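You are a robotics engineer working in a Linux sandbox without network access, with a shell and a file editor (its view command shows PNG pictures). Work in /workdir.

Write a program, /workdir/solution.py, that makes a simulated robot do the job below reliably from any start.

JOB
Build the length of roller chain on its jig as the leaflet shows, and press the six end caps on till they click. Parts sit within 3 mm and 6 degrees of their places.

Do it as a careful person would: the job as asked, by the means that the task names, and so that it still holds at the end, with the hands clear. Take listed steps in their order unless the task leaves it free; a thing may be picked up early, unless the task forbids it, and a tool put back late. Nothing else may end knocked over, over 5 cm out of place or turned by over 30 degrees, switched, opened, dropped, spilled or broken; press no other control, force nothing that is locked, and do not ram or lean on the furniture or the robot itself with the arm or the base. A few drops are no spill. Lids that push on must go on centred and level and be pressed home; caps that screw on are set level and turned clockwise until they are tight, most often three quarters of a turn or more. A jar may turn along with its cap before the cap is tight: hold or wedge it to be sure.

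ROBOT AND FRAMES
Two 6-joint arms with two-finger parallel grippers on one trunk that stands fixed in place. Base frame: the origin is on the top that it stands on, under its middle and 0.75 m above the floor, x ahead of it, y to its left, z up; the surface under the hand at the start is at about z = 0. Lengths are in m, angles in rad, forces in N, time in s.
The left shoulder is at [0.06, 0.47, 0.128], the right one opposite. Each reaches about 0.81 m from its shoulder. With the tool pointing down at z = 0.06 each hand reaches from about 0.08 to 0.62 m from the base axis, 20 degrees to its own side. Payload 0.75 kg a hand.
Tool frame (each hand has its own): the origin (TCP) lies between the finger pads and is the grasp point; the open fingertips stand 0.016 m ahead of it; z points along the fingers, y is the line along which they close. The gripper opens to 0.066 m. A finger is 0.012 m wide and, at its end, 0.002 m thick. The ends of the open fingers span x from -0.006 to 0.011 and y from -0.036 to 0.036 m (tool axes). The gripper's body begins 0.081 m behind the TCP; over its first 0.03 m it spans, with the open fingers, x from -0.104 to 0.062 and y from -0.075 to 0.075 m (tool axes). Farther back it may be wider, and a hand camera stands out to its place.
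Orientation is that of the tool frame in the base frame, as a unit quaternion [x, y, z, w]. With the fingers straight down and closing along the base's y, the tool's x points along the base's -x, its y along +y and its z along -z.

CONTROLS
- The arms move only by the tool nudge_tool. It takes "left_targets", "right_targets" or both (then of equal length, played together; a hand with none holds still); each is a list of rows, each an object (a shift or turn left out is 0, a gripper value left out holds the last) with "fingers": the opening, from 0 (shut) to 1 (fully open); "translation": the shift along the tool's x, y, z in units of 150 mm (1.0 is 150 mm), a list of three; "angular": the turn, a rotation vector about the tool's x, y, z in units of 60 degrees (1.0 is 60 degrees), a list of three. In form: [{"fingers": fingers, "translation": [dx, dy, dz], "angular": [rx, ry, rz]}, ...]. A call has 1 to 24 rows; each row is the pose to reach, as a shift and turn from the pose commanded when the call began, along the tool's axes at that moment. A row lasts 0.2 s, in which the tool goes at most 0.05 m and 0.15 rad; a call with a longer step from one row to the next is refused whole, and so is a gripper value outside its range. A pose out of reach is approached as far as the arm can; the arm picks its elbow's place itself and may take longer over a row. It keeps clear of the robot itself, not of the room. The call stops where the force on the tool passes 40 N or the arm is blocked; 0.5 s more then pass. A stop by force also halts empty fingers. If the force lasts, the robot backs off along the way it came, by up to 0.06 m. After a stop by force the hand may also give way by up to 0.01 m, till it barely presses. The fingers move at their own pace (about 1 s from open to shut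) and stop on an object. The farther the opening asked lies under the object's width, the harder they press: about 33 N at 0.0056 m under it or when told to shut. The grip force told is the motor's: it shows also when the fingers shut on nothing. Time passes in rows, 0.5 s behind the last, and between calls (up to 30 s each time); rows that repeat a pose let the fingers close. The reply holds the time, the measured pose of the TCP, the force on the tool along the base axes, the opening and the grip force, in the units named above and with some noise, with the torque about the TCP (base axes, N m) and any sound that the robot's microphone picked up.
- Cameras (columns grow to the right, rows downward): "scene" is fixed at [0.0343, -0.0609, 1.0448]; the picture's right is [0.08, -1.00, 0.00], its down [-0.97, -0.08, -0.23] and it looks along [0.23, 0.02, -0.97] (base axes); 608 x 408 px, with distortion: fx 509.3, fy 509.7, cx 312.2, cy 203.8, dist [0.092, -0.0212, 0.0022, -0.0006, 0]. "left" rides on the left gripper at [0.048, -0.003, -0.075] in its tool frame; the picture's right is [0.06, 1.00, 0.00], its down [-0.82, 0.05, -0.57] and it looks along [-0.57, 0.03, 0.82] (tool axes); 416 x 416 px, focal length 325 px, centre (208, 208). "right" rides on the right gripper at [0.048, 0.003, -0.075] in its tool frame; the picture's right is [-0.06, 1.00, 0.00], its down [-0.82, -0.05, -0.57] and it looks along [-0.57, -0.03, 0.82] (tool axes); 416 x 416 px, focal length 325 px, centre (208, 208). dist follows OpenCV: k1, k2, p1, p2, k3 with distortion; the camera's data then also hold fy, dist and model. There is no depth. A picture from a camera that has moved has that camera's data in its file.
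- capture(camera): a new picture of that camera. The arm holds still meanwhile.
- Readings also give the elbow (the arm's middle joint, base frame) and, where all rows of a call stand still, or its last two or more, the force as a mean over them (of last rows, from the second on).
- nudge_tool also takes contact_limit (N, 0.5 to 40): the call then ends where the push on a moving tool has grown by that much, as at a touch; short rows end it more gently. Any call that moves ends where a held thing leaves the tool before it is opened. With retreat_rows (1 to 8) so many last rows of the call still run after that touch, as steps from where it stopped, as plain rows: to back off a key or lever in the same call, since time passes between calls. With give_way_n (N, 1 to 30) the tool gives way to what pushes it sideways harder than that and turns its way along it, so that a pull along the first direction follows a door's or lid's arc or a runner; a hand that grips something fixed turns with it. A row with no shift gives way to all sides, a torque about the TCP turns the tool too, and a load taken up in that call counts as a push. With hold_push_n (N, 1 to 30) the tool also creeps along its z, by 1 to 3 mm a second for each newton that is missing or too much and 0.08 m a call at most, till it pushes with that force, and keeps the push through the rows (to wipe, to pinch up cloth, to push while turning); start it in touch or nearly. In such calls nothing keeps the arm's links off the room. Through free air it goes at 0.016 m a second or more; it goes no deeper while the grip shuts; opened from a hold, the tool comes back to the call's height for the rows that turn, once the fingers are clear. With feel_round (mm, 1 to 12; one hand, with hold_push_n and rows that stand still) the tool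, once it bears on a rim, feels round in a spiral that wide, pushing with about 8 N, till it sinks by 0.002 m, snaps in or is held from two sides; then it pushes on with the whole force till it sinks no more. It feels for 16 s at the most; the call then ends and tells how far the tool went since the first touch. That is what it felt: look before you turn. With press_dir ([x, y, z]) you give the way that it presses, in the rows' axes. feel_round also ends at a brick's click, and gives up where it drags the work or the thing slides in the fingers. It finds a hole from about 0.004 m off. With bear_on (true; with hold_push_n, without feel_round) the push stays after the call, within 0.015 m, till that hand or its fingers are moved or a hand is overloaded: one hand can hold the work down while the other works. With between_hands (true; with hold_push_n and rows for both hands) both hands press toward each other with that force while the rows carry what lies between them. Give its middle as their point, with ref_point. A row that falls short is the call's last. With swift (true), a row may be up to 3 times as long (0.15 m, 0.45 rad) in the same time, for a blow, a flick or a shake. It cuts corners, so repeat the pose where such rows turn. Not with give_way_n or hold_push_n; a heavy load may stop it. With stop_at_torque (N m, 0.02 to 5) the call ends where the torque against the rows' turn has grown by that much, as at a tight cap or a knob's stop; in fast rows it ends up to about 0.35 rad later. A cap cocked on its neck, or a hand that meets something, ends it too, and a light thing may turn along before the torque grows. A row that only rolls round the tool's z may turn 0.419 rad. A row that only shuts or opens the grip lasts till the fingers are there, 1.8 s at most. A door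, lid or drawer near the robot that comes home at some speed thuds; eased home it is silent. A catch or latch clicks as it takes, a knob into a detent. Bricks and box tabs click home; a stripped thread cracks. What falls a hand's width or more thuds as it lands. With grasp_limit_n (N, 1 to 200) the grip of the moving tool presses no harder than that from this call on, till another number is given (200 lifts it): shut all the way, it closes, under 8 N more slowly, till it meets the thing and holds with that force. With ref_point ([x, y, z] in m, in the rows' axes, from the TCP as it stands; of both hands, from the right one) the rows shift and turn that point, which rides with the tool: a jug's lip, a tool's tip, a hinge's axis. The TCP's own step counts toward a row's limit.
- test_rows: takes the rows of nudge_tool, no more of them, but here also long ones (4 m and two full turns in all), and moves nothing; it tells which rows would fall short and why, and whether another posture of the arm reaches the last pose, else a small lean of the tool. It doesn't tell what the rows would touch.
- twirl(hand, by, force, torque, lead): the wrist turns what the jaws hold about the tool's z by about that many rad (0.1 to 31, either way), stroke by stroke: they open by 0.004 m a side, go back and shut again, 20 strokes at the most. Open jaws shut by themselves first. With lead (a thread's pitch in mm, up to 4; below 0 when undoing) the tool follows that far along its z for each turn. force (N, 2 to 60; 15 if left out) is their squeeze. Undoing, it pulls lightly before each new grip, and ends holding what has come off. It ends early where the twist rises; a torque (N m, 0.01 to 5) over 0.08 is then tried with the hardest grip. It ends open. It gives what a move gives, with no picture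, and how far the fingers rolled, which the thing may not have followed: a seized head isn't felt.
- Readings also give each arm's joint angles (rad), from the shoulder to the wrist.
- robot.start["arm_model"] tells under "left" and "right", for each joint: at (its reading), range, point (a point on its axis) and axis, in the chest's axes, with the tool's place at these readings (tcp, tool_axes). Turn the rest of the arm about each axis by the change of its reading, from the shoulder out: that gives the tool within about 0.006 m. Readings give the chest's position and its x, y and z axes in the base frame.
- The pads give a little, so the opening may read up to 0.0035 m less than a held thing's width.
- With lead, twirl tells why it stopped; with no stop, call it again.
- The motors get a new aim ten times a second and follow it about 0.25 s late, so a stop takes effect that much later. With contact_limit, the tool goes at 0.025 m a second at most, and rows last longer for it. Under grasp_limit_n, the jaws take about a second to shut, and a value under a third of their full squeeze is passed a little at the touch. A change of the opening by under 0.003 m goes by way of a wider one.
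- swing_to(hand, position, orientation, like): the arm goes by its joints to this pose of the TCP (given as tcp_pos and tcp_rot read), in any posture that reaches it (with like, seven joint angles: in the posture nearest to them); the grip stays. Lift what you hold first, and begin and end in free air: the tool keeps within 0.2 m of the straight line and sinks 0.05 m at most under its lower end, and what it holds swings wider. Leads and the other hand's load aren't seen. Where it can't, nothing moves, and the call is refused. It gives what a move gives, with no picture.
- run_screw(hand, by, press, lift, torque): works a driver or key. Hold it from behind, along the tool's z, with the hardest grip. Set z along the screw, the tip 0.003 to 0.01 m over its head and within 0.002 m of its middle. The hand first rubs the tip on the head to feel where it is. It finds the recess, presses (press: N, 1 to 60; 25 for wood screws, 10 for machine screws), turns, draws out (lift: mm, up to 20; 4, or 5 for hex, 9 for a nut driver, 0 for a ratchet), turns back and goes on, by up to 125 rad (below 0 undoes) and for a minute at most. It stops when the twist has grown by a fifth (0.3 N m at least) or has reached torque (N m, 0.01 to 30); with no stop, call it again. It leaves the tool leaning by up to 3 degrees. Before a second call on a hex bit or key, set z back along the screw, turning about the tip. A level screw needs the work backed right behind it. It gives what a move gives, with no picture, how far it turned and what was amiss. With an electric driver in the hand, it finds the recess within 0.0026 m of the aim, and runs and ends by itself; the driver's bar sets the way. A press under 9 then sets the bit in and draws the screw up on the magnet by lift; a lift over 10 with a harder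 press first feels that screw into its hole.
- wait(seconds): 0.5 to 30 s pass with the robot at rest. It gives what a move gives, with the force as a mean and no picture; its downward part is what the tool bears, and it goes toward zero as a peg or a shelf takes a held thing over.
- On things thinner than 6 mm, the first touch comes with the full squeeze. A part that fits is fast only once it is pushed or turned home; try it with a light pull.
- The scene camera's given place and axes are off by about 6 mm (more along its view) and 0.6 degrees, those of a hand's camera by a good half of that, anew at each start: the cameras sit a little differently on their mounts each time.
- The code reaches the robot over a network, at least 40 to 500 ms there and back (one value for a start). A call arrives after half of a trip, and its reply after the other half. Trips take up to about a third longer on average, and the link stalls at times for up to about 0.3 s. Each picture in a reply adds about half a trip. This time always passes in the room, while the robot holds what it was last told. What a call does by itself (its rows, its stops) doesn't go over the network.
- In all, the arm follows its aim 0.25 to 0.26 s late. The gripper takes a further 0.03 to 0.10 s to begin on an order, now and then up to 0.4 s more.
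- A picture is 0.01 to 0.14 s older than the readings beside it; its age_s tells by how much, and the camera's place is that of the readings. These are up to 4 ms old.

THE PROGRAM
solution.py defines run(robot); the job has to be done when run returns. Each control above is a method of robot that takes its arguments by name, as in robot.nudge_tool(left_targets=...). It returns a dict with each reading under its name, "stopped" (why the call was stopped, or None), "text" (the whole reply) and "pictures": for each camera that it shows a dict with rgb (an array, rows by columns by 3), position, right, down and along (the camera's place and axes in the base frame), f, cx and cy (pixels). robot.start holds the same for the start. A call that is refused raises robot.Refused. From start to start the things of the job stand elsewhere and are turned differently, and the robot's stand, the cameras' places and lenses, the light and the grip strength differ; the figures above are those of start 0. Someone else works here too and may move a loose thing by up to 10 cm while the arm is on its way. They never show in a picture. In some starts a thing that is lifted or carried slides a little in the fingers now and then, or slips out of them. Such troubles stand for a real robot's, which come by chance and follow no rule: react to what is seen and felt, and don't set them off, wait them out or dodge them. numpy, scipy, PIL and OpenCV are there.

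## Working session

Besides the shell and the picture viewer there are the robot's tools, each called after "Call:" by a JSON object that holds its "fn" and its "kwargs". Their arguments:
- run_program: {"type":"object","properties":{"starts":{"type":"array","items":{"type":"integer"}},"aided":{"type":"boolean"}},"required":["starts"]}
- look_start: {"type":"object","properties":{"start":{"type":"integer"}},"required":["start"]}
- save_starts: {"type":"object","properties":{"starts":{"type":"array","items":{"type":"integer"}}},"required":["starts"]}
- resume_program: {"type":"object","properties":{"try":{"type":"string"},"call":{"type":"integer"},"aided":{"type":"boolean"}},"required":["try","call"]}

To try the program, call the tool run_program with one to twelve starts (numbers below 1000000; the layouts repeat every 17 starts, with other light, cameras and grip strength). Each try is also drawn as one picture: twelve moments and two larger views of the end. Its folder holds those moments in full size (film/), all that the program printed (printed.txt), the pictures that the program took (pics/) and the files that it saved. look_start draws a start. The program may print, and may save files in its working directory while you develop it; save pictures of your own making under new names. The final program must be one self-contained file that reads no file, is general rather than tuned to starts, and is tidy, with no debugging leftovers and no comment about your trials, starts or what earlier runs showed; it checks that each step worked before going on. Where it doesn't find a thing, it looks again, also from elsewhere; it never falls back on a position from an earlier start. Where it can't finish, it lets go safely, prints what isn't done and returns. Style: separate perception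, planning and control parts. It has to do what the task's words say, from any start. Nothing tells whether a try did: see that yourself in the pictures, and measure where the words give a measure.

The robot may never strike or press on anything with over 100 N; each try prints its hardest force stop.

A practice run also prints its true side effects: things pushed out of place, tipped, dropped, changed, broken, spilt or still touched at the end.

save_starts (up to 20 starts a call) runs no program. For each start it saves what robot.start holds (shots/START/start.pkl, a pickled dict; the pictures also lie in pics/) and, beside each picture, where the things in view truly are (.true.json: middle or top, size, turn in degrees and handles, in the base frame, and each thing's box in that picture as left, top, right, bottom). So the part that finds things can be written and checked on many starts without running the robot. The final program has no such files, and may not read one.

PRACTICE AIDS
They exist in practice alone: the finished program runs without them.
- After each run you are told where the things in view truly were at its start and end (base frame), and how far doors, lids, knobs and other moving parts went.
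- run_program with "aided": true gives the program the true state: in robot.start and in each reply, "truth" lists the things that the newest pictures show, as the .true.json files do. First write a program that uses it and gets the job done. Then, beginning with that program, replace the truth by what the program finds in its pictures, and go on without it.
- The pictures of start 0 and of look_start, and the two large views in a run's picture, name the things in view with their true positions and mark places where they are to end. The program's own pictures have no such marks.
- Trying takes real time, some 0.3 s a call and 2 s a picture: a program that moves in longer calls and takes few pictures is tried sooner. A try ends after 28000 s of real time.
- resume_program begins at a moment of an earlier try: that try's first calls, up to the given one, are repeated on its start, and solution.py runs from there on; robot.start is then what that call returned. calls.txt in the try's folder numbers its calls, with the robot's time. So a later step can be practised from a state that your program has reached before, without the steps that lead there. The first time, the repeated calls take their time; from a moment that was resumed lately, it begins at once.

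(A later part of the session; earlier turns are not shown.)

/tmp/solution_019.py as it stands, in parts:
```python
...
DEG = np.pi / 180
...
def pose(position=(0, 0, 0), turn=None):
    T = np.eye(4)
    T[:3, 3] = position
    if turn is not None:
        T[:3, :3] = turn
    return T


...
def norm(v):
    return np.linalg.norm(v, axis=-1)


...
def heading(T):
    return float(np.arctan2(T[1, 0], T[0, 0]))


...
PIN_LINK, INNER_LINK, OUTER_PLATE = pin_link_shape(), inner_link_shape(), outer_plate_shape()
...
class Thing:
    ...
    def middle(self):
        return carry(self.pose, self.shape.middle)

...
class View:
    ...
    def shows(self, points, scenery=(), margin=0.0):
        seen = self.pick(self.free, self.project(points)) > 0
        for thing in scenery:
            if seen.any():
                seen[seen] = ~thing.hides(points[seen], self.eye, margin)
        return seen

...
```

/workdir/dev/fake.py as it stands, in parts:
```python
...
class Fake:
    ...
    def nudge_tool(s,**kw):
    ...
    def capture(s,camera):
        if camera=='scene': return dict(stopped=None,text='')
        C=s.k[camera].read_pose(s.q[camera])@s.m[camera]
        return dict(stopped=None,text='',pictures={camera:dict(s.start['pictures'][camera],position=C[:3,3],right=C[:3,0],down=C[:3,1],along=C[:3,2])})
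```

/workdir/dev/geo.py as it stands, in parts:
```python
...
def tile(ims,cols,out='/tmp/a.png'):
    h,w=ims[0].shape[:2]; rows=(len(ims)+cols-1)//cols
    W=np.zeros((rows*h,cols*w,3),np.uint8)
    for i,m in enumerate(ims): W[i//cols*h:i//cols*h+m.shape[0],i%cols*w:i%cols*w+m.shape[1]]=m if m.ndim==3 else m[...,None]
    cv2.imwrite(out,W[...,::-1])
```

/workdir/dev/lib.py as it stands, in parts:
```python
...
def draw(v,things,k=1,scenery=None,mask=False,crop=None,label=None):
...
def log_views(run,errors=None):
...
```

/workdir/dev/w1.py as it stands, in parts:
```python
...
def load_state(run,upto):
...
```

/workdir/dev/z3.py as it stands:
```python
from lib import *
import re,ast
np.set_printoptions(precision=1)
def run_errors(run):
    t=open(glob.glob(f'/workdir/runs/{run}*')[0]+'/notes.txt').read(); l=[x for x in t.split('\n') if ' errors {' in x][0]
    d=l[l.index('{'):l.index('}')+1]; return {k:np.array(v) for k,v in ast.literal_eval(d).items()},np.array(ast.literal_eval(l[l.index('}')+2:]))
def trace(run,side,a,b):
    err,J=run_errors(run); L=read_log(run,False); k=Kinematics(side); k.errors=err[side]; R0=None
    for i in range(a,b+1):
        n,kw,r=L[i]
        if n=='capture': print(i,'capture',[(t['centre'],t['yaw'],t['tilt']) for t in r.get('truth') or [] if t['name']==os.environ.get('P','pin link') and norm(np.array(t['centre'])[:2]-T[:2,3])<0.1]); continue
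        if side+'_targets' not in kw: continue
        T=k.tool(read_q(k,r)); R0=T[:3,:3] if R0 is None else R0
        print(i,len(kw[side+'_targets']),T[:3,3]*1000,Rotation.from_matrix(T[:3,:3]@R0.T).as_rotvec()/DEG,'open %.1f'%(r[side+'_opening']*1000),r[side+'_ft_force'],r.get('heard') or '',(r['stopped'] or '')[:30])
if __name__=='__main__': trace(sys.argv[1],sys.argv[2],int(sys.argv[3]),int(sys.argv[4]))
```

Call:
{"fn": "resume_program", "kwargs": {"try": "019_start122", "call": 178, "aided": true}}

```text
start 122: the program ran to its end; ended at 421 s after 13 calls; force stops 0; side effects: pin link is still touched; picture: runs/020_start122/film.png
truly, at the start (base frame, m): pin link middle [0.425, 0.119, 0.073], turned -102.0 degrees; outer plate middle [0.206, 0.273, 0.025], turned -82.0 degrees; pin link middle [0.106, 0.31, 0.073], turned -20.0 degrees; outer plate middle [0.217, 0.204, 0.025], turned -82.0 degrees; pin link middle [0.127, -0.093, 0.073], turned -119.0 degrees; outer plate middle [0.227, 0.135, 0.025], turned -82.0 degrees; inner link middle [0.168, 0.213, 0.007], turned -67.0 degrees; inner link middle [0.39, -0.174, 0.007], turned -60.0 degrees; conveyor roller middle [0.313, -0.333, 0.07], turned -82.0 degrees; conveyor roller middle [0.323, -0.398, 0.07], turned -82.0 degrees; conveyor roller middle [0.332, -0.462, 0.07], turned -82.0 degrees; conveyor roller middle [0.373, -0.325, 0.07], turned -82.0 degrees; conveyor roller middle [0.382, -0.389, 0.07], turned -82.0 degrees; conveyor roller middle [0.392, -0.453, 0.07], turned -82.0 degrees; end cap middle [0.212, -0.348, 0.023], turned -82.0 degrees; end cap middle [0.222, -0.412, 0.023], turned -82.0 degrees
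truly, at the end (base frame, m): pin link middle [0.095, 0.002, 0.031], turned 91.0 degrees; outer plate middle [0.206, 0.273, 0.025], turned -82.0 degrees; pin link middle [0.26, -0.037, 0.084], turned -90.0 degrees; outer plate middle [0.217, 0.204, 0.025], turned -82.0 degrees; pin link middle [0.127, -0.093, 0.073], turned -119.0 degrees; outer plate middle [0.227, 0.135, 0.025], turned -82.0 degrees; inner link middle [0.168, 0.213, 0.007], turned -67.0 degrees; inner link middle [0.39, -0.174, 0.007], turned -60.0 degrees; conveyor roller middle [0.313, -0.333, 0.07], turned -82.0 degrees; conveyor roller middle [0.323, -0.398, 0.07], turned -82.0 degrees; conveyor roller middle [0.332, -0.462, 0.07], turned -82.0 degrees; conveyor roller middle [0.373, -0.325, 0.07], turned -82.0 degrees; conveyor roller middle [0.382, -0.389, 0.07], turned -82.0 degrees; conveyor roller middle [0.392, -0.453, 0.07], turned -82.0 degrees; end cap middle [0.212, -0.348, 0.023], turned -82.0 degrees; end cap middle [0.222, -0.412, 0.023], turned -82.0 degrees
held [([0.144, 0.001, 0.073], 89.0, 1)]
open [([0.086, 0.003, 0.047], 89.0, 52)]
wait [([0.095, 0.002, 0.031], 91.0, 69)]
up 87 [([0.095, 0.002, 0.031], 91.0, 69)]
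up 124 [([0.095, 0.002, 0.031], 91.0, 69)]
up 159 [([0.095, 0.002, 0.031], 91.0, 69)]
up 195 [([0.095, 0.002, 0.031], 91.0, 69)]
```

```bash
cd /workdir; cat > solution.py <<'EOF'
import numpy as np
from scipy.spatial.transform import Rotation
def run(robot):
    def see(tag):
        r=robot.capture(camera='left')
        print(tag,[(t['centre'],t['yaw'],t['tilt']) for t in r['truth'] if t['name']=='pin link' and abs(t['centre'][1])<0.05 and t['centre'][0]<0.2],end=' ')
    for i in range(5):
        r=robot.nudge_tool(left_targets=[{'fingers':0}]*4,grasp_limit_n=2); see('soft %.1f %.1f'%(r['left_opening']*1000,r['left_gripper_force']))
        r=robot.nudge_tool(left_targets=[{'fingers':55/66}]*2); see('open %.1f'%(r['left_opening']*1000)); print()
        r=robot.nudge_tool(left_targets=[{'fingers':0}]*2,grasp_limit_n=200)
        R=Rotation.from_quat(r['left_tcp_rot']).as_matrix()
        r=robot.nudge_tool(left_targets=[{'translation':(R.T@[0,0,0.004*k]/0.15).tolist()} for k in (1,2,3,3,2,1,0.3,0.15*(i-2),0.15*(i-2))]); print(r['left_tcp_pos'],end=' ')
EOF
```

```text
(no output)
```

Call:
{"fn": "resume_program", "kwargs": {"try": "019_start122", "call": 178, "aided": true}}

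```text
start 122: the program ran to its end; ended at 445 s after 30 calls; force stops 0; side effects: pin link is still touched; picture: runs/021_start122/film.png
truly, at the start (base frame, m): pin link middle [0.425, 0.119, 0.073], turned -102.0 degrees; outer plate middle [0.206, 0.273, 0.025], turned -82.0 degrees; pin link middle [0.106, 0.31, 0.073], turned -20.0 degrees; outer plate middle [0.217, 0.204, 0.025], turned -82.0 degrees; pin link middle [0.127, -0.093, 0.073], turned -119.0 degrees; outer plate middle [0.227, 0.135, 0.025], turned -82.0 degrees; inner link middle [0.168, 0.213, 0.007], turned -67.0 degrees; inner link middle [0.39, -0.174, 0.007], turned -60.0 degrees; conveyor roller middle [0.313, -0.333, 0.07], turned -82.0 degrees; conveyor roller middle [0.323, -0.398, 0.07], turned -82.0 degrees; conveyor roller middle [0.332, -0.462, 0.07], turned -82.0 degrees; conveyor roller middle [0.373, -0.325, 0.07], turned -82.0 degrees; conveyor roller middle [0.382, -0.389, 0.07], turned -82.0 degrees; conveyor roller middle [0.392, -0.453, 0.07], turned -82.0 degrees; end cap middle [0.212, -0.348, 0.023], turned -82.0 degrees; end cap middle [0.222, -0.412, 0.023], turned -82.0 degrees
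truly, at the end (base frame, m): pin link middle [0.159, -0.001, 0.073], turned 88.0 degrees; outer plate middle [0.206, 0.273, 0.025], turned -82.0 degrees; pin link middle [0.26, -0.037, 0.084], turned -90.0 degrees; outer plate middle [0.217, 0.204, 0.025], turned -82.0 degrees; pin link middle [0.127, -0.093, 0.073], turned -119.0 degrees; inner link middle [0.168, 0.213, 0.007], turned -67.0 degrees; inner link middle [0.39, -0.174, 0.007], turned -60.0 degrees; conveyor roller middle [0.313, -0.333, 0.07], turned -82.0 degrees; conveyor roller middle [0.323, -0.398, 0.07], turned -82.0 degrees; conveyor roller middle [0.332, -0.462, 0.07], turned -82.0 degrees; conveyor roller middle [0.373, -0.325, 0.07], turned -82.0 degrees; conveyor roller middle [0.382, -0.389, 0.07], turned -82.0 degrees; conveyor roller middle [0.392, -0.453, 0.07], turned -82.0 degrees; end cap middle [0.212, -0.348, 0.023], turned -82.0 degrees; end cap middle [0.222, -0.412, 0.023], turned -82.0 degrees; end cap middle [0.231, -0.477, 0.023], turned -82.0 degrees
soft 37.0 4.2 [([0.144, 0.0, 0.073], 89.0, 1)] open 54.9 [([0.144, 0.002, 0.073], 89.0, 0)] 
[0.1439, -0.0031, 0.0644] soft 36.9 3.2 [([0.145, 0.0, 0.074], 89.0, 0)] open 54.9 [([0.145, -0.001, 0.073], 89.0, 0)] 
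[0.1441, -0.0033, 0.0639] soft 36.9 4.8 [([0.145, -0.001, 0.073], 89.0, 0)] open 54.9 [([0.159, -0.001, 0.072], 89.0, 11)] 
[0.1446, -0.0035, 0.0649] soft 33.3 3.9 [([0.159, -0.001, 0.072], 89.0, 11)] open 55.3 [([0.159, -0.001, 0.072], 89.0, 11)] 
[0.1442, -0.0033, 0.0646] soft 33.4 3.7 [([0.159, -0.001, 0.073], 89.0, 11)] open 55.5 [([0.159, -0.001, 0.072], 88.0, 11)] 
[0.1442, -0.0032, 0.0653]
```

```bash
cd /workdir; cp /tmp/solution_019.py solution.py; cd dev; P="inner link" python z3.py 019_start119 right 589 601; cat > z4.py <<'EOF'
from w1 import *
from z3 import run_errors
np.set_printoptions(precision=1)
kins,sc,Q=load_state('019_start119',591); err,J=run_errors('019_start119'); K,V,_=log_views('019_start119',err); V={v.n:v for v in V}
p=[t for t in sc.loose if t.shape is INNER_LINK and t.middle[1]>0][0]; print(p.middle*1000,p.pose[:3,:3],[(t.middle*1000,heading(t.pose)/DEG) for t in sc.trays])
near=[n for n in V if n>600 and norm(V[n].eye-p.middle)<0.33 and V[n].shows(p.middle[None])[0]]; print(near)
tile([draw(V[n],[p,sc.trays[0]],3,crop=(p.middle,330)) for n in (585,587,591,near[2],near[-3],near[-1]) if n in V],3)
EOF
python z4.py
```

```text
589 3 [217.1  74.6 202.8] [0. 0. 0.] open 65.9 [3.3, 11.8, 1.9]  
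590 12 [217.2  76.8  52. ] [ 1.  -0.2  0. ] open 65.9 [0.5, 0.8, 3.8]  
591 capture [([0.216, 0.083, 0.008], 177.0, 90)]
592 6 [217.5  76.7  30.4] [1.  0.1 0.3] open 65.9 [-0.6, 0.6, 4.3]  
593 6 [219.2  76.5  26.7] [ 1.1 -0.3  0.2] open 65.9 [-3.8, -10.4, 6.4]  
594 2 [218.7  78.4  28.5] [ 1.5 -0.1  0.5] open 65.9 [-0.3, -0.5, 2.3]  
595 2 [218.6  76.9  27.6] [ 1.1 -0.1  0.5] open 65.9 [-1.0, -2.9, 1.1]  
596 2 [218.2  77.1  27.7] [1.1 0.2 0.4] open 65.9 [-0.4, 0.1, 0.8]  
597 9 [218.3  77.1  26.6] [1.  0.3 0.6] open 65.9 [-3.6, -12.8, 13.0]  
598 9 [218.4  77.3  26.5] [1.  0.5 0.7] open 66.0 [-3.7, -13.7, 12.7]  
599 2 [212.9  82.5  28.7] [1.6 0.2 1.5] open 16.8 [-2.4, -3.4, 11.1]  
600 2 [213.5  83.2  30. ] [2.  0.1 1.4] open 66.0 [0.3, 0.4, 0.0]  
[217.7  82.3   7.9] [[ 1.   0.  -0.1]
 [-0.1 -0.  -1. ]
 [-0.   1.  -0. ]] [(array([204.8, 212.7,  12. ]), -77.91420970022907), (array([ 272.7, -399.7,    8. ]), -74.87271967019484)]
[633, 639, 681, 683, 685, 690, 786, 788, 829, 834]
```

View /tmp/a.png

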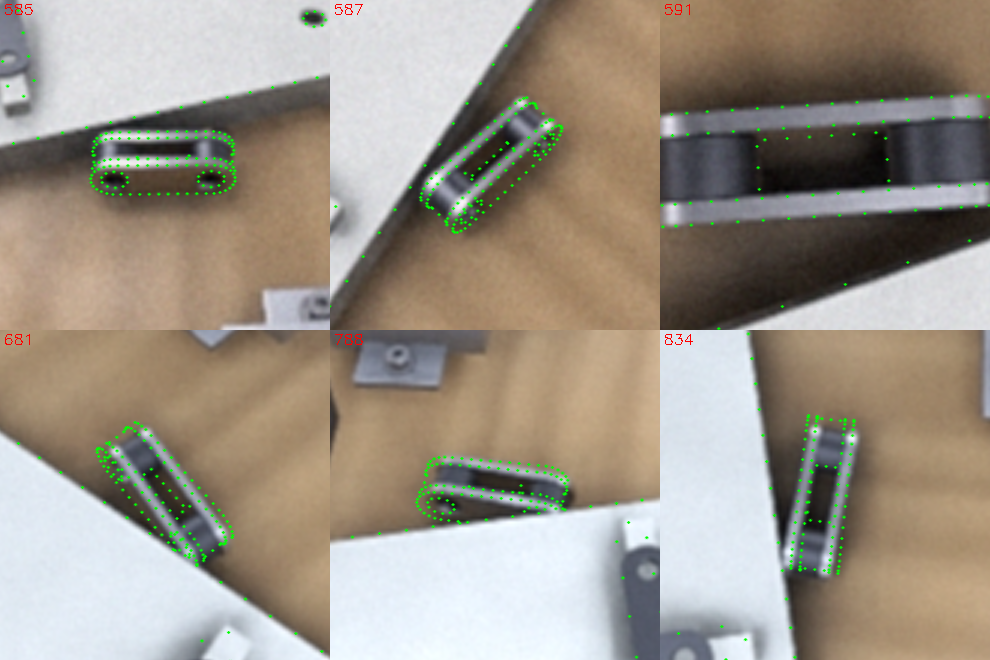

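```bash
cd /workdir; wc -l src/*.py; cat src/a_geometry.py src/b_shape.py src/c_models.py
```

```text
   109 src/a_geometry.py
   126 src/b_shape.py
   155 src/c_models.py
    95 src/d_kinematics.py
   266 src/e_vision.py
    59 src/f_calibration.py
   281 src/g_find.py
   118 src/h_planning.py
   222 src/hh_moves.py
   141 src/i_control.py
   168 src/j_hand.py
   244 src/k_job.py
  1984 total
"""Builds a length of roller chain on its jig: pin links, inner links, outer plates, rollers, end caps."""
import itertools

import cv2
import numpy as np
from scipy.spatial.transform import Rotation

MM = 0.001
DEG = np.pi / 180
UP = np.array([0.0, 0.0, 1.0])
CHANCE = np.random.default_rng(0)


# ======================================================================================================
# Geometry. A pose is a 4 x 4 matrix, a twist is six numbers: a shift, then a rotation vector.
# ======================================================================================================

def rot_x(a):
    c, s = np.cos(a), np.sin(a)
    return np.array([[1.0, 0, 0], [0, c, -s], [0, s, c]])


def rot_y(a):
    c, s = np.cos(a), np.sin(a)
    return np.array([[c, 0, s], [0, 1.0, 0], [-s, 0, c]])


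def rot_z(a):
    c, s = np.cos(a), np.sin(a)
    return np.array([[c, -s, 0], [s, c, 0], [0, 0, 1.0]])


def rotation(vector):
    return cv2.Rodrigues(np.array(vector, float))[0]


def pose(position=(0, 0, 0), turn=None):
    T = np.eye(4)
    T[:3, 3] = position
    if turn is not None:
        T[:3, :3] = turn
    return T


def inverse(T):
    return pose(-T[:3, :3].T @ T[:3, 3], T[:3, :3].T)


def carry(T, points):
    return np.asarray(points) @ T[:3, :3].T + T[:3, 3]


def shifted(T, shift):
    return pose(T[:3, 3] + shift, T[:3, :3])


def from_twist(twist):
    return pose(twist[:3], rotation(twist[3:]))


def to_twist(T):
    return np.r_[T[:3, 3], Rotation.from_matrix(T[:3, :3]).as_rotvec()]


def adjoint(T):
    """The matrix that takes a twist given in the frame T to the frame that T stands in."""
    R, (x, y, z) = T[:3, :3], T[:3, 3]
    return np.block([[R, np.array([[0, -z, y], [z, 0, -x], [-y, x, 0]]) @ R], [np.zeros((3, 3)), R]])


def between(A, B, share):
    """The pose that lies this share of the way from A to B."""
    return A @ from_twist(share * to_twist(inverse(A) @ B))


def norm(v):
    return np.linalg.norm(v, axis=-1)


def unit(v):
    v = np.asarray(v, float)
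    return v / np.maximum(norm(v), 1e-12)[..., None]


def circle(angles):
    return np.stack([np.cos(angles), np.sin(angles), 0 * angles], -1)


def steps(half, step):
    """Evenly spaced numbers about zero."""
    return np.arange(-round(half / step), round(half / step) + 1) * step


def grid(*axes):
    return np.array(list(itertools.product(*axes)), float)


def angle_between(a, b):
    return float(np.arccos(np.clip(unit(a) @ unit(b), -1, 1)))


def heading(T):
    return float(np.arctan2(T[1, 0], T[0, 0]))


def frame_along(y, z):
    """The rotation whose y is the given one, with its z as near to the given one as can be."""
    x = unit(np.cross(y, z))
    return np.column_stack([x, y, np.cross(x, y)])


# ======================================================================================================
# Models of the things. They are drawn up in millimetres, with z up from their feet and x along their length.
# ======================================================================================================

class Shape:
    """A rigid thing made of upright cylinders and boxes, with the edges that a picture shows of it."""

    def __init__(self, name):
        self.name = name
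        self.cylinders = np.zeros((0, 5))       # x, y, radius, bottom, top
        self.boxes = np.zeros((0, 6))           # x, y, half length, half width, bottom, top
        self.rods = np.zeros((0, 6))            # where outlines are sampled: x, y, radius, z, slope, weight
        self.rims = np.zeros((0, 16))           # point, tangent, both faces' normals, hole, dark hole, weights

    def add_rim(self, points, tangents, face, other_face, weights, hole=False, dark=False):
        """Edges between two faces. The weights hold where one of the faces is in sight, and where both are."""
        columns = np.broadcast_arrays(points * MM, tangents, face, other_face)
        self.rims = np.vstack([self.rims, np.hstack([*columns, np.tile([hole, dark, *weights], (len(points), 1))])])

    def add_line(self, a, b, face, other_face, count, weights):
        a, b = np.array(a, float), np.array(b, float)
        self.add_rim(a + (np.arange(count)[:, None] + 0.5) / count * (b - a), unit(b - a), face, other_face, weights)

    def add_arc(self, x, y, z, radius, up, count, weights, start=0.0, sweep=2 * np.pi):
        out = circle(start + sweep * (np.arange(count) + 0.5) / count)
        self.add_rim([x, y, z] + radius * out, np.cross(UP, out), up * UP, out, weights)

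    def add_hole(self, x, y, z, radius, up, count, dark=True):
        """The mouth of a dark hole, or of one that is seen through."""
        out = circle(2 * np.pi * (np.arange(count) + 0.5) / count)
        self.add_rim([x, y, z] + radius * out, np.cross(UP, out), up * UP, up * UP if dark else -out,
                     (1, float(dark)), True, dark)

    def add_rod(self, x, y, radius, bottom, top, count, top_radius=None, weight=1.0):
        """A cylinder or cone, of which the outline is seen."""
        top_radius = radius if top_radius is None else top_radius
        share = (np.arange(count) + 0.5) / count
        sizes = np.broadcast_arrays(x, y, radius + share * (top_radius - radius), bottom + share * (top - bottom))
        rest = np.tile([(top_radius - radius) / (top - bottom), weight], (count, 1))
        self.rods = np.vstack([self.rods, np.hstack([np.column_stack(sizes) * MM, rest])])
        self.cylinders = np.vstack([self.cylinders, np.array([x, y, min(radius, top_radius), bottom, top]) * MM])

    def add_block(self, x, y, length, width, bottom, top, spacing=None, weight=1.0):
        """A box; with a spacing, the edges of its top are sampled."""
        self.boxes = np.vstack([self.boxes, np.array([x, y, length / 2, width / 2, bottom, top]) * MM])
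        corners = np.array([[1, -1, 0], [1, 1, 0], [-1, 1, 0], [-1, -1, 0]]) * [length / 2, width / 2, 0] + [x, y, top]
        for a, b in zip(corners, np.roll(corners, -1, 0)) if spacing else ():
            self.add_line(a, b, UP, unit(np.cross(b - a, UP)), max(round(norm(b - a) / spacing), 1), (weight, weight))

    def add_link_plate(self, radius, bottom, top, bottom_weights, top_weights):
        self.add_block(0, 0, 2 * PIN_X, 2 * radius, bottom, top)
        for side in (1, -1):
            self.add_rod(side * PIN_X, 0, radius, bottom, top, 0)
            for z, up, weights in ((bottom, -1, bottom_weights), (top, 1, top_weights)):
                self.add_arc(side * PIN_X, 0, z, radius, up, 12, weights, -side * np.pi / 2, np.pi)
                self.add_line([-PIN_X, side * radius, z], [PIN_X, side * radius, z], up * UP,
                              np.array([0.0, side, 0]), 10, weights)

    def finish(self):
        """Works out the bounds, points all over each box and cylinder, and balls that fill the cylinders."""
        x, y, radius, bottom, top = self.cylinders.T
        boxes = np.vstack([self.boxes, np.column_stack([x, y, radius, radius, bottom, top])])
        self.low = np.r_[(boxes[:, :2] - boxes[:, 2:4]).min(0), boxes[:, 4].min()]
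        self.high = np.r_[(boxes[:, :2] + boxes[:, 2:4]).max(0), boxes[:, 5].max()]
        self.middle, self.radius = (self.low + self.high) / 2, norm(self.high - self.low) / 2
        self.round = not len(self.boxes)
        self.corners = np.array(list(itertools.product(*zip(self.low, self.high))))
        self.solids = [grid(*(np.linspace(low, high, 2 + int((high - low) / 0.04)) for low, high in
                              ((x - a, x + a), (y - b, y + b), (bottom, top)))) for x, y, a, b, bottom, top in self.boxes]
        self.solids += [np.vstack([[x, y, z] + radius * circle(np.arange(12) * np.pi / 6)
                                   for z in np.linspace(bottom, top, 2 + int((top - bottom) / 0.04))])
                        for x, y, radius, bottom, top in self.cylinders]
        self.balls = np.array([(x, y, z, radius) for x, y, radius, bottom, top in self.cylinders
                               for z in np.linspace(bottom, top, 1 + int((top - bottom) / 0.012))]).reshape(-1, 4)
        return self

    def edges(self, eye):
        """The edges seen from this place: points, tangents, which of them ring a dark hole, and weights."""
        rims = self.rims
        sight = unit(eye - rims[:, :3])
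        faces = sum((sight * rims[:, i:i + 3]).sum(1) > 0.02 for i in (6, 9))
        weights = np.choose(faces, [0, rims[:, 14], rims[:, 15]])
        parts = [np.column_stack([rims[:, :6], rims[:, 12:14], weights])[weights > 0]]
        x, y, radius, z, slope, weight = self.rods.T
        cosine = (radius + slope * (eye[2] - z)) / np.maximum(np.hypot(eye[0] - x, eye[1] - y), 1e-9)
        for side in (1, -1):
            out = circle(np.arctan2(eye[1] - y, eye[0] - x) + side * np.arccos(np.clip(cosine, -1, 1)))
            rows = np.column_stack([np.column_stack([x, y, z]) + radius[:, None] * out, slope[:, None] * out + UP,
                                    0 * z, 0 * z, weight])
            parts.append(rows[np.abs(cosine) < 0.9])
        rows = np.vstack(parts)
        mouths = rows[:, :3] + rows[:, 6:7] * np.sign(eye[2] - rows[:, 2:3]) * UP * 2.2 * MM
        rows = rows[~self.hides(mouths, eye, -0.1 * MM)]
        return rows[:, :3], rows[:, 3:6], rows[:, 7] > 0, rows[:, 8]

    def hides(self, points, eye, margin):
        """Which points the thing, grown by the margin, hides from the eye."""
        ray = eye - points
        ray = np.where(np.abs(ray) < 1e-9, 1e-9, ray)[:, None, :]
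        points = points[:, None, :]
        hidden = np.zeros(len(points), bool)
        if len(self.cylinders):
            x, y, radius, bottom, top = self.cylinders.T
            t0, t1 = (bottom - margin - points[..., 2]) / ray[..., 2], (top + margin - points[..., 2]) / ray[..., 2]
            first, last = np.maximum(np.minimum(t0, t1), 0), np.minimum(np.maximum(t0, t1), 1)
            dx, dy = points[..., 0] - x, points[..., 1] - y
            t = np.clip(-(dx * ray[..., 0] + dy * ray[..., 1]) / (ray[..., :2] ** 2).sum(-1), first, last)
            hidden |= ((first < last) & (np.hypot(dx + t * ray[..., 0], dy + t * ray[..., 1]) < radius + margin)).any(1)
        if len(self.boxes):
            x, y, a, b, bottom, top = self.boxes.T
            t0 = (np.column_stack([x - a, y - b, bottom]) - margin - points) / ray
            t1 = (np.column_stack([x + a, y + b, top]) + margin - points) / ray
            first, last = np.maximum(np.minimum(t0, t1).max(-1), 0), np.minimum(np.maximum(t0, t1).min(-1), 1)
            hidden |= (first < last).any(1)
        return hidden

    def distance(self, points):
        """How far each point is from the thing; below zero inside it."""
        px, py, pz = points.T[:, :, None]
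        x, y, radius, bottom, top = self.cylinders.T
        round_gaps = np.stack([np.hypot(px - x, py - y) - radius, np.maximum(bottom - pz, pz - top)], -1)
        x, y, a, b, bottom, top = self.boxes.T
        box_gaps = np.stack([np.abs(px - x) - a, np.abs(py - y) - b, np.maximum(bottom - pz, pz - top)], -1)
        return np.hstack([norm(np.maximum(g, 0)) + np.minimum(g.max(-1), 0) for g in (round_gaps, box_gaps)]).min(1)


PIN_X = 31.75 / 2


def pin_link_shape(foot=3.8, plate=7.8, pb=8.9, pt=11.1, collar=3.95, ct=25.0, pin=2.7, tip=1.6, top=145.0):
    shape = Shape('pin link')
    shape.add_link_plate(plate, pb, pt, (1, 0), (1, 0))
    for x in (PIN_X, -PIN_X):
        shape.add_rod(x, 0, foot, 0, pb, 2, weight=0.5)
        shape.add_arc(x, 0, 0, foot, -1, 6, (0.5, 0))
        shape.add_rod(x, 0, collar, pt, ct, 3, weight=0.5)
        shape.add_rod(x, 0, pin, ct, top - 2, 16, weight=0.7)
        shape.add_rod(x, 0, pin, top - 2, top, 0, tip)
        shape.add_arc(x, 0, top, tip, 1, 8, (0.7, 0))
        shape.add_arc(x, 0, ct, collar, 1, 8, (0, 0.3))
    return shape.finish()


def inner_link_shape(plate=7.85, thick=2.7, top=14.0, bush=7.2, hole=4.4, sink=0.2):
    shape = Shape('inner link')
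    shape.add_link_plate(plate, 0, thick, (0.7, 0.7), (0.4, 0.2))
    shape.add_link_plate(plate, top - thick, top, (0.4, 0.2), (1, 0.7))
    for x in (PIN_X, -PIN_X):
        shape.add_rod(x, 0, bush, thick, top - thick, 3)
        shape.add_hole(x, 0, top - sink, hole, 1, 10)
        shape.add_hole(x, 0, sink, hole, -1, 10)
    return shape.finish()


def outer_plate_shape(plate=7.85, top=2.2, hole=3.05, sink=0.5):
    shape = Shape('outer plate')
    shape.add_link_plate(plate, 0, top, (1, 0), (1, 0))
    for x in (PIN_X, -PIN_X):
        shape.add_hole(x, 0, top - sink, hole, 1, 10, dark=False)
        shape.add_hole(x, 0, sink, hole, -1, 10, dark=False)
    return shape.finish()


def roller_shape(radius=10.27, top=108.0, hole=4.45, rim=0.3):
    shape = Shape('roller')
    shape.add_rod(0, 0, radius, 0, top, 24)
    for z, up in ((0, -1), (top, 1)):
        shape.add_arc(0, 0, z - up * rim, radius, up, 24, (1, 0.5))
        shape.add_hole(0, 0, z, hole, up, 12)
    return shape.finish()


def end_cap_shape(radius=7.9, shoulder=12.0, top=13.7, flat=6.5, hole=3.0):
    shape = Shape('end cap')
    shape.add_rod(0, 0, radius, 0, shoulder, 5)
    shape.add_rod(0, 0, radius, shoulder, top, 0, flat)
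    shape.add_arc(0, 0, 0, radius, -1, 24, (1, 0.5))
    shape.add_arc(0, 0, shoulder, radius, 1, 20, (0.6, 0.3))
    shape.add_arc(0, 0, top, flat, 1, 20, (0.8, 0.8))
    shape.add_hole(0, 0, 0, hole, -1, 10)
    return shape.finish()


def jig_shape(length=230.0, width=60.3, top=20.0, hole=4.1, sink=1.0):
    shape = Shape('jig')
    shape.add_block(0, 0, length, width, 0, top, 6)
    shape.add_block(0, 0, 266, 30, 0, 9)
    for i in range(6):
        shape.add_hole((2 * i - 5) * PIN_X, 0, top - sink, hole, 1, 12)
    return shape.finish()


def plate_tray_shape(length=230.0, width=180.0, top=16.0, hy=55.0, ry=-55.0, rl=205.0, rw=9.0, rt=24.0):
    shape = Shape('plate tray')
    shape.add_block(0, 0, length, width, 0, top, 8)
    shape.add_block(0, ry, rl, rw, top, rt, 12, 0.3)
    for x in (-70, 0, 70):
        for side in (1, -1):
            shape.add_hole(x + side * PIN_X, hy, top - 1, 4.1, 1, 8)
    return shape.finish()


def roller_tray_shape(length=210.0, width=210.0, top=16.0):
    shape = Shape('roller tray')
    shape.add_block(0, 0, length, width, 0, top, 8)
    return shape.finish()


def leaflet_shape(width=420.0, height=297.0):
    """The board, upright and facing -y, with the room that its stand takes behind it."""
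    shape = Shape('leaflet')
    shape.add_block(0, 86, width, 170, 0, height)
    corners = np.array([[-1, 0, 1], [-1, 0, 0], [1, 0, 0], [1, 0, 1]]) * [width / 2, 0, height]
    front = np.array([0.0, -1.0, 0.0])
    for a, b in zip(corners, corners[1:]):
        shape.add_line(a, b, front, front, 16, (1, 1))
    return shape.finish()


def block_shape(name, length, width, height):
    shape = Shape(name)
    shape.add_block(0, 0, length, width, 0, height)
    return shape.finish()


def post_shape(name, *levels):
    """Upright cylinders on one axis, each given by its radius and its height."""
    shape = Shape(name)
    for radius, height in levels:
        shape.add_rod(0, 0, radius, 0, height, 0)
    return shape.finish()


PIN_LINK, INNER_LINK, OUTER_PLATE = pin_link_shape(), inner_link_shape(), outer_plate_shape()
ROLLER, END_CAP = roller_shape(), end_cap_shape()
JIG, PLATE_TRAY, ROLLER_TRAY, LEAFLET = jig_shape(), plate_tray_shape(), roller_tray_shape(), leaflet_shape()
POLE = post_shape('pole', (66, 28), (48, 75), (22, 1000))


class Thing:
    """A shape at a pose."""

    def __init__(self, shape, T):
        self.shape, self.pose = shape, T
        self.share = self.evidence = 0.0        # how well pictures bore it out when it was fitted

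    @property
    def middle(self):
        return carry(self.pose, self.shape.middle)

    def solids(self):
        return [carry(self.pose, points) for points in self.shape.solids]

    def distance(self, points):
        return self.shape.distance(carry(inverse(self.pose), points))

    def hides(self, points, eye, margin):
        ray = eye - points
        along = np.clip(((self.middle - points) * ray).sum(1) / (ray * ray).sum(1), 0, 1)
        hidden = norm(points + along[:, None] * ray - self.middle) < self.shape.radius + max(margin, 0)
        if hidden.any():
            to_own = inverse(self.pose)
            hidden[hidden] = self.shape.hides(carry(to_own, points[hidden]), carry(to_own, eye), margin)
        return hidden


def gaps(points, radii, things, enough=0.03):
    """How much room each ball has to the table and to the things; exact only up to what is enough."""
    flat, radii = points.reshape(-1, 3), np.broadcast_to(radii, points.shape[:-1]).ravel()
    room = np.minimum(flat[:, 2] - radii, enough)
    low, high = flat.min(0) - radii.max() - enough, flat.max(0) + radii.max() + enough
    for thing in things:
        corners = carry(thing.pose, thing.shape.corners)
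        own_low, own_high = corners.min(0), corners.max(0)
        if np.all(own_low < high) and np.all(own_high > low):
            near = np.flatnonzero(np.maximum(own_low - flat, flat - own_high).max(1) < radii + enough)
            if len(near):
                room[near] = np.minimum(room[near], thing.distance(flat[near]) - radii[near])
    return room.reshape(points.shape[:-1])
```

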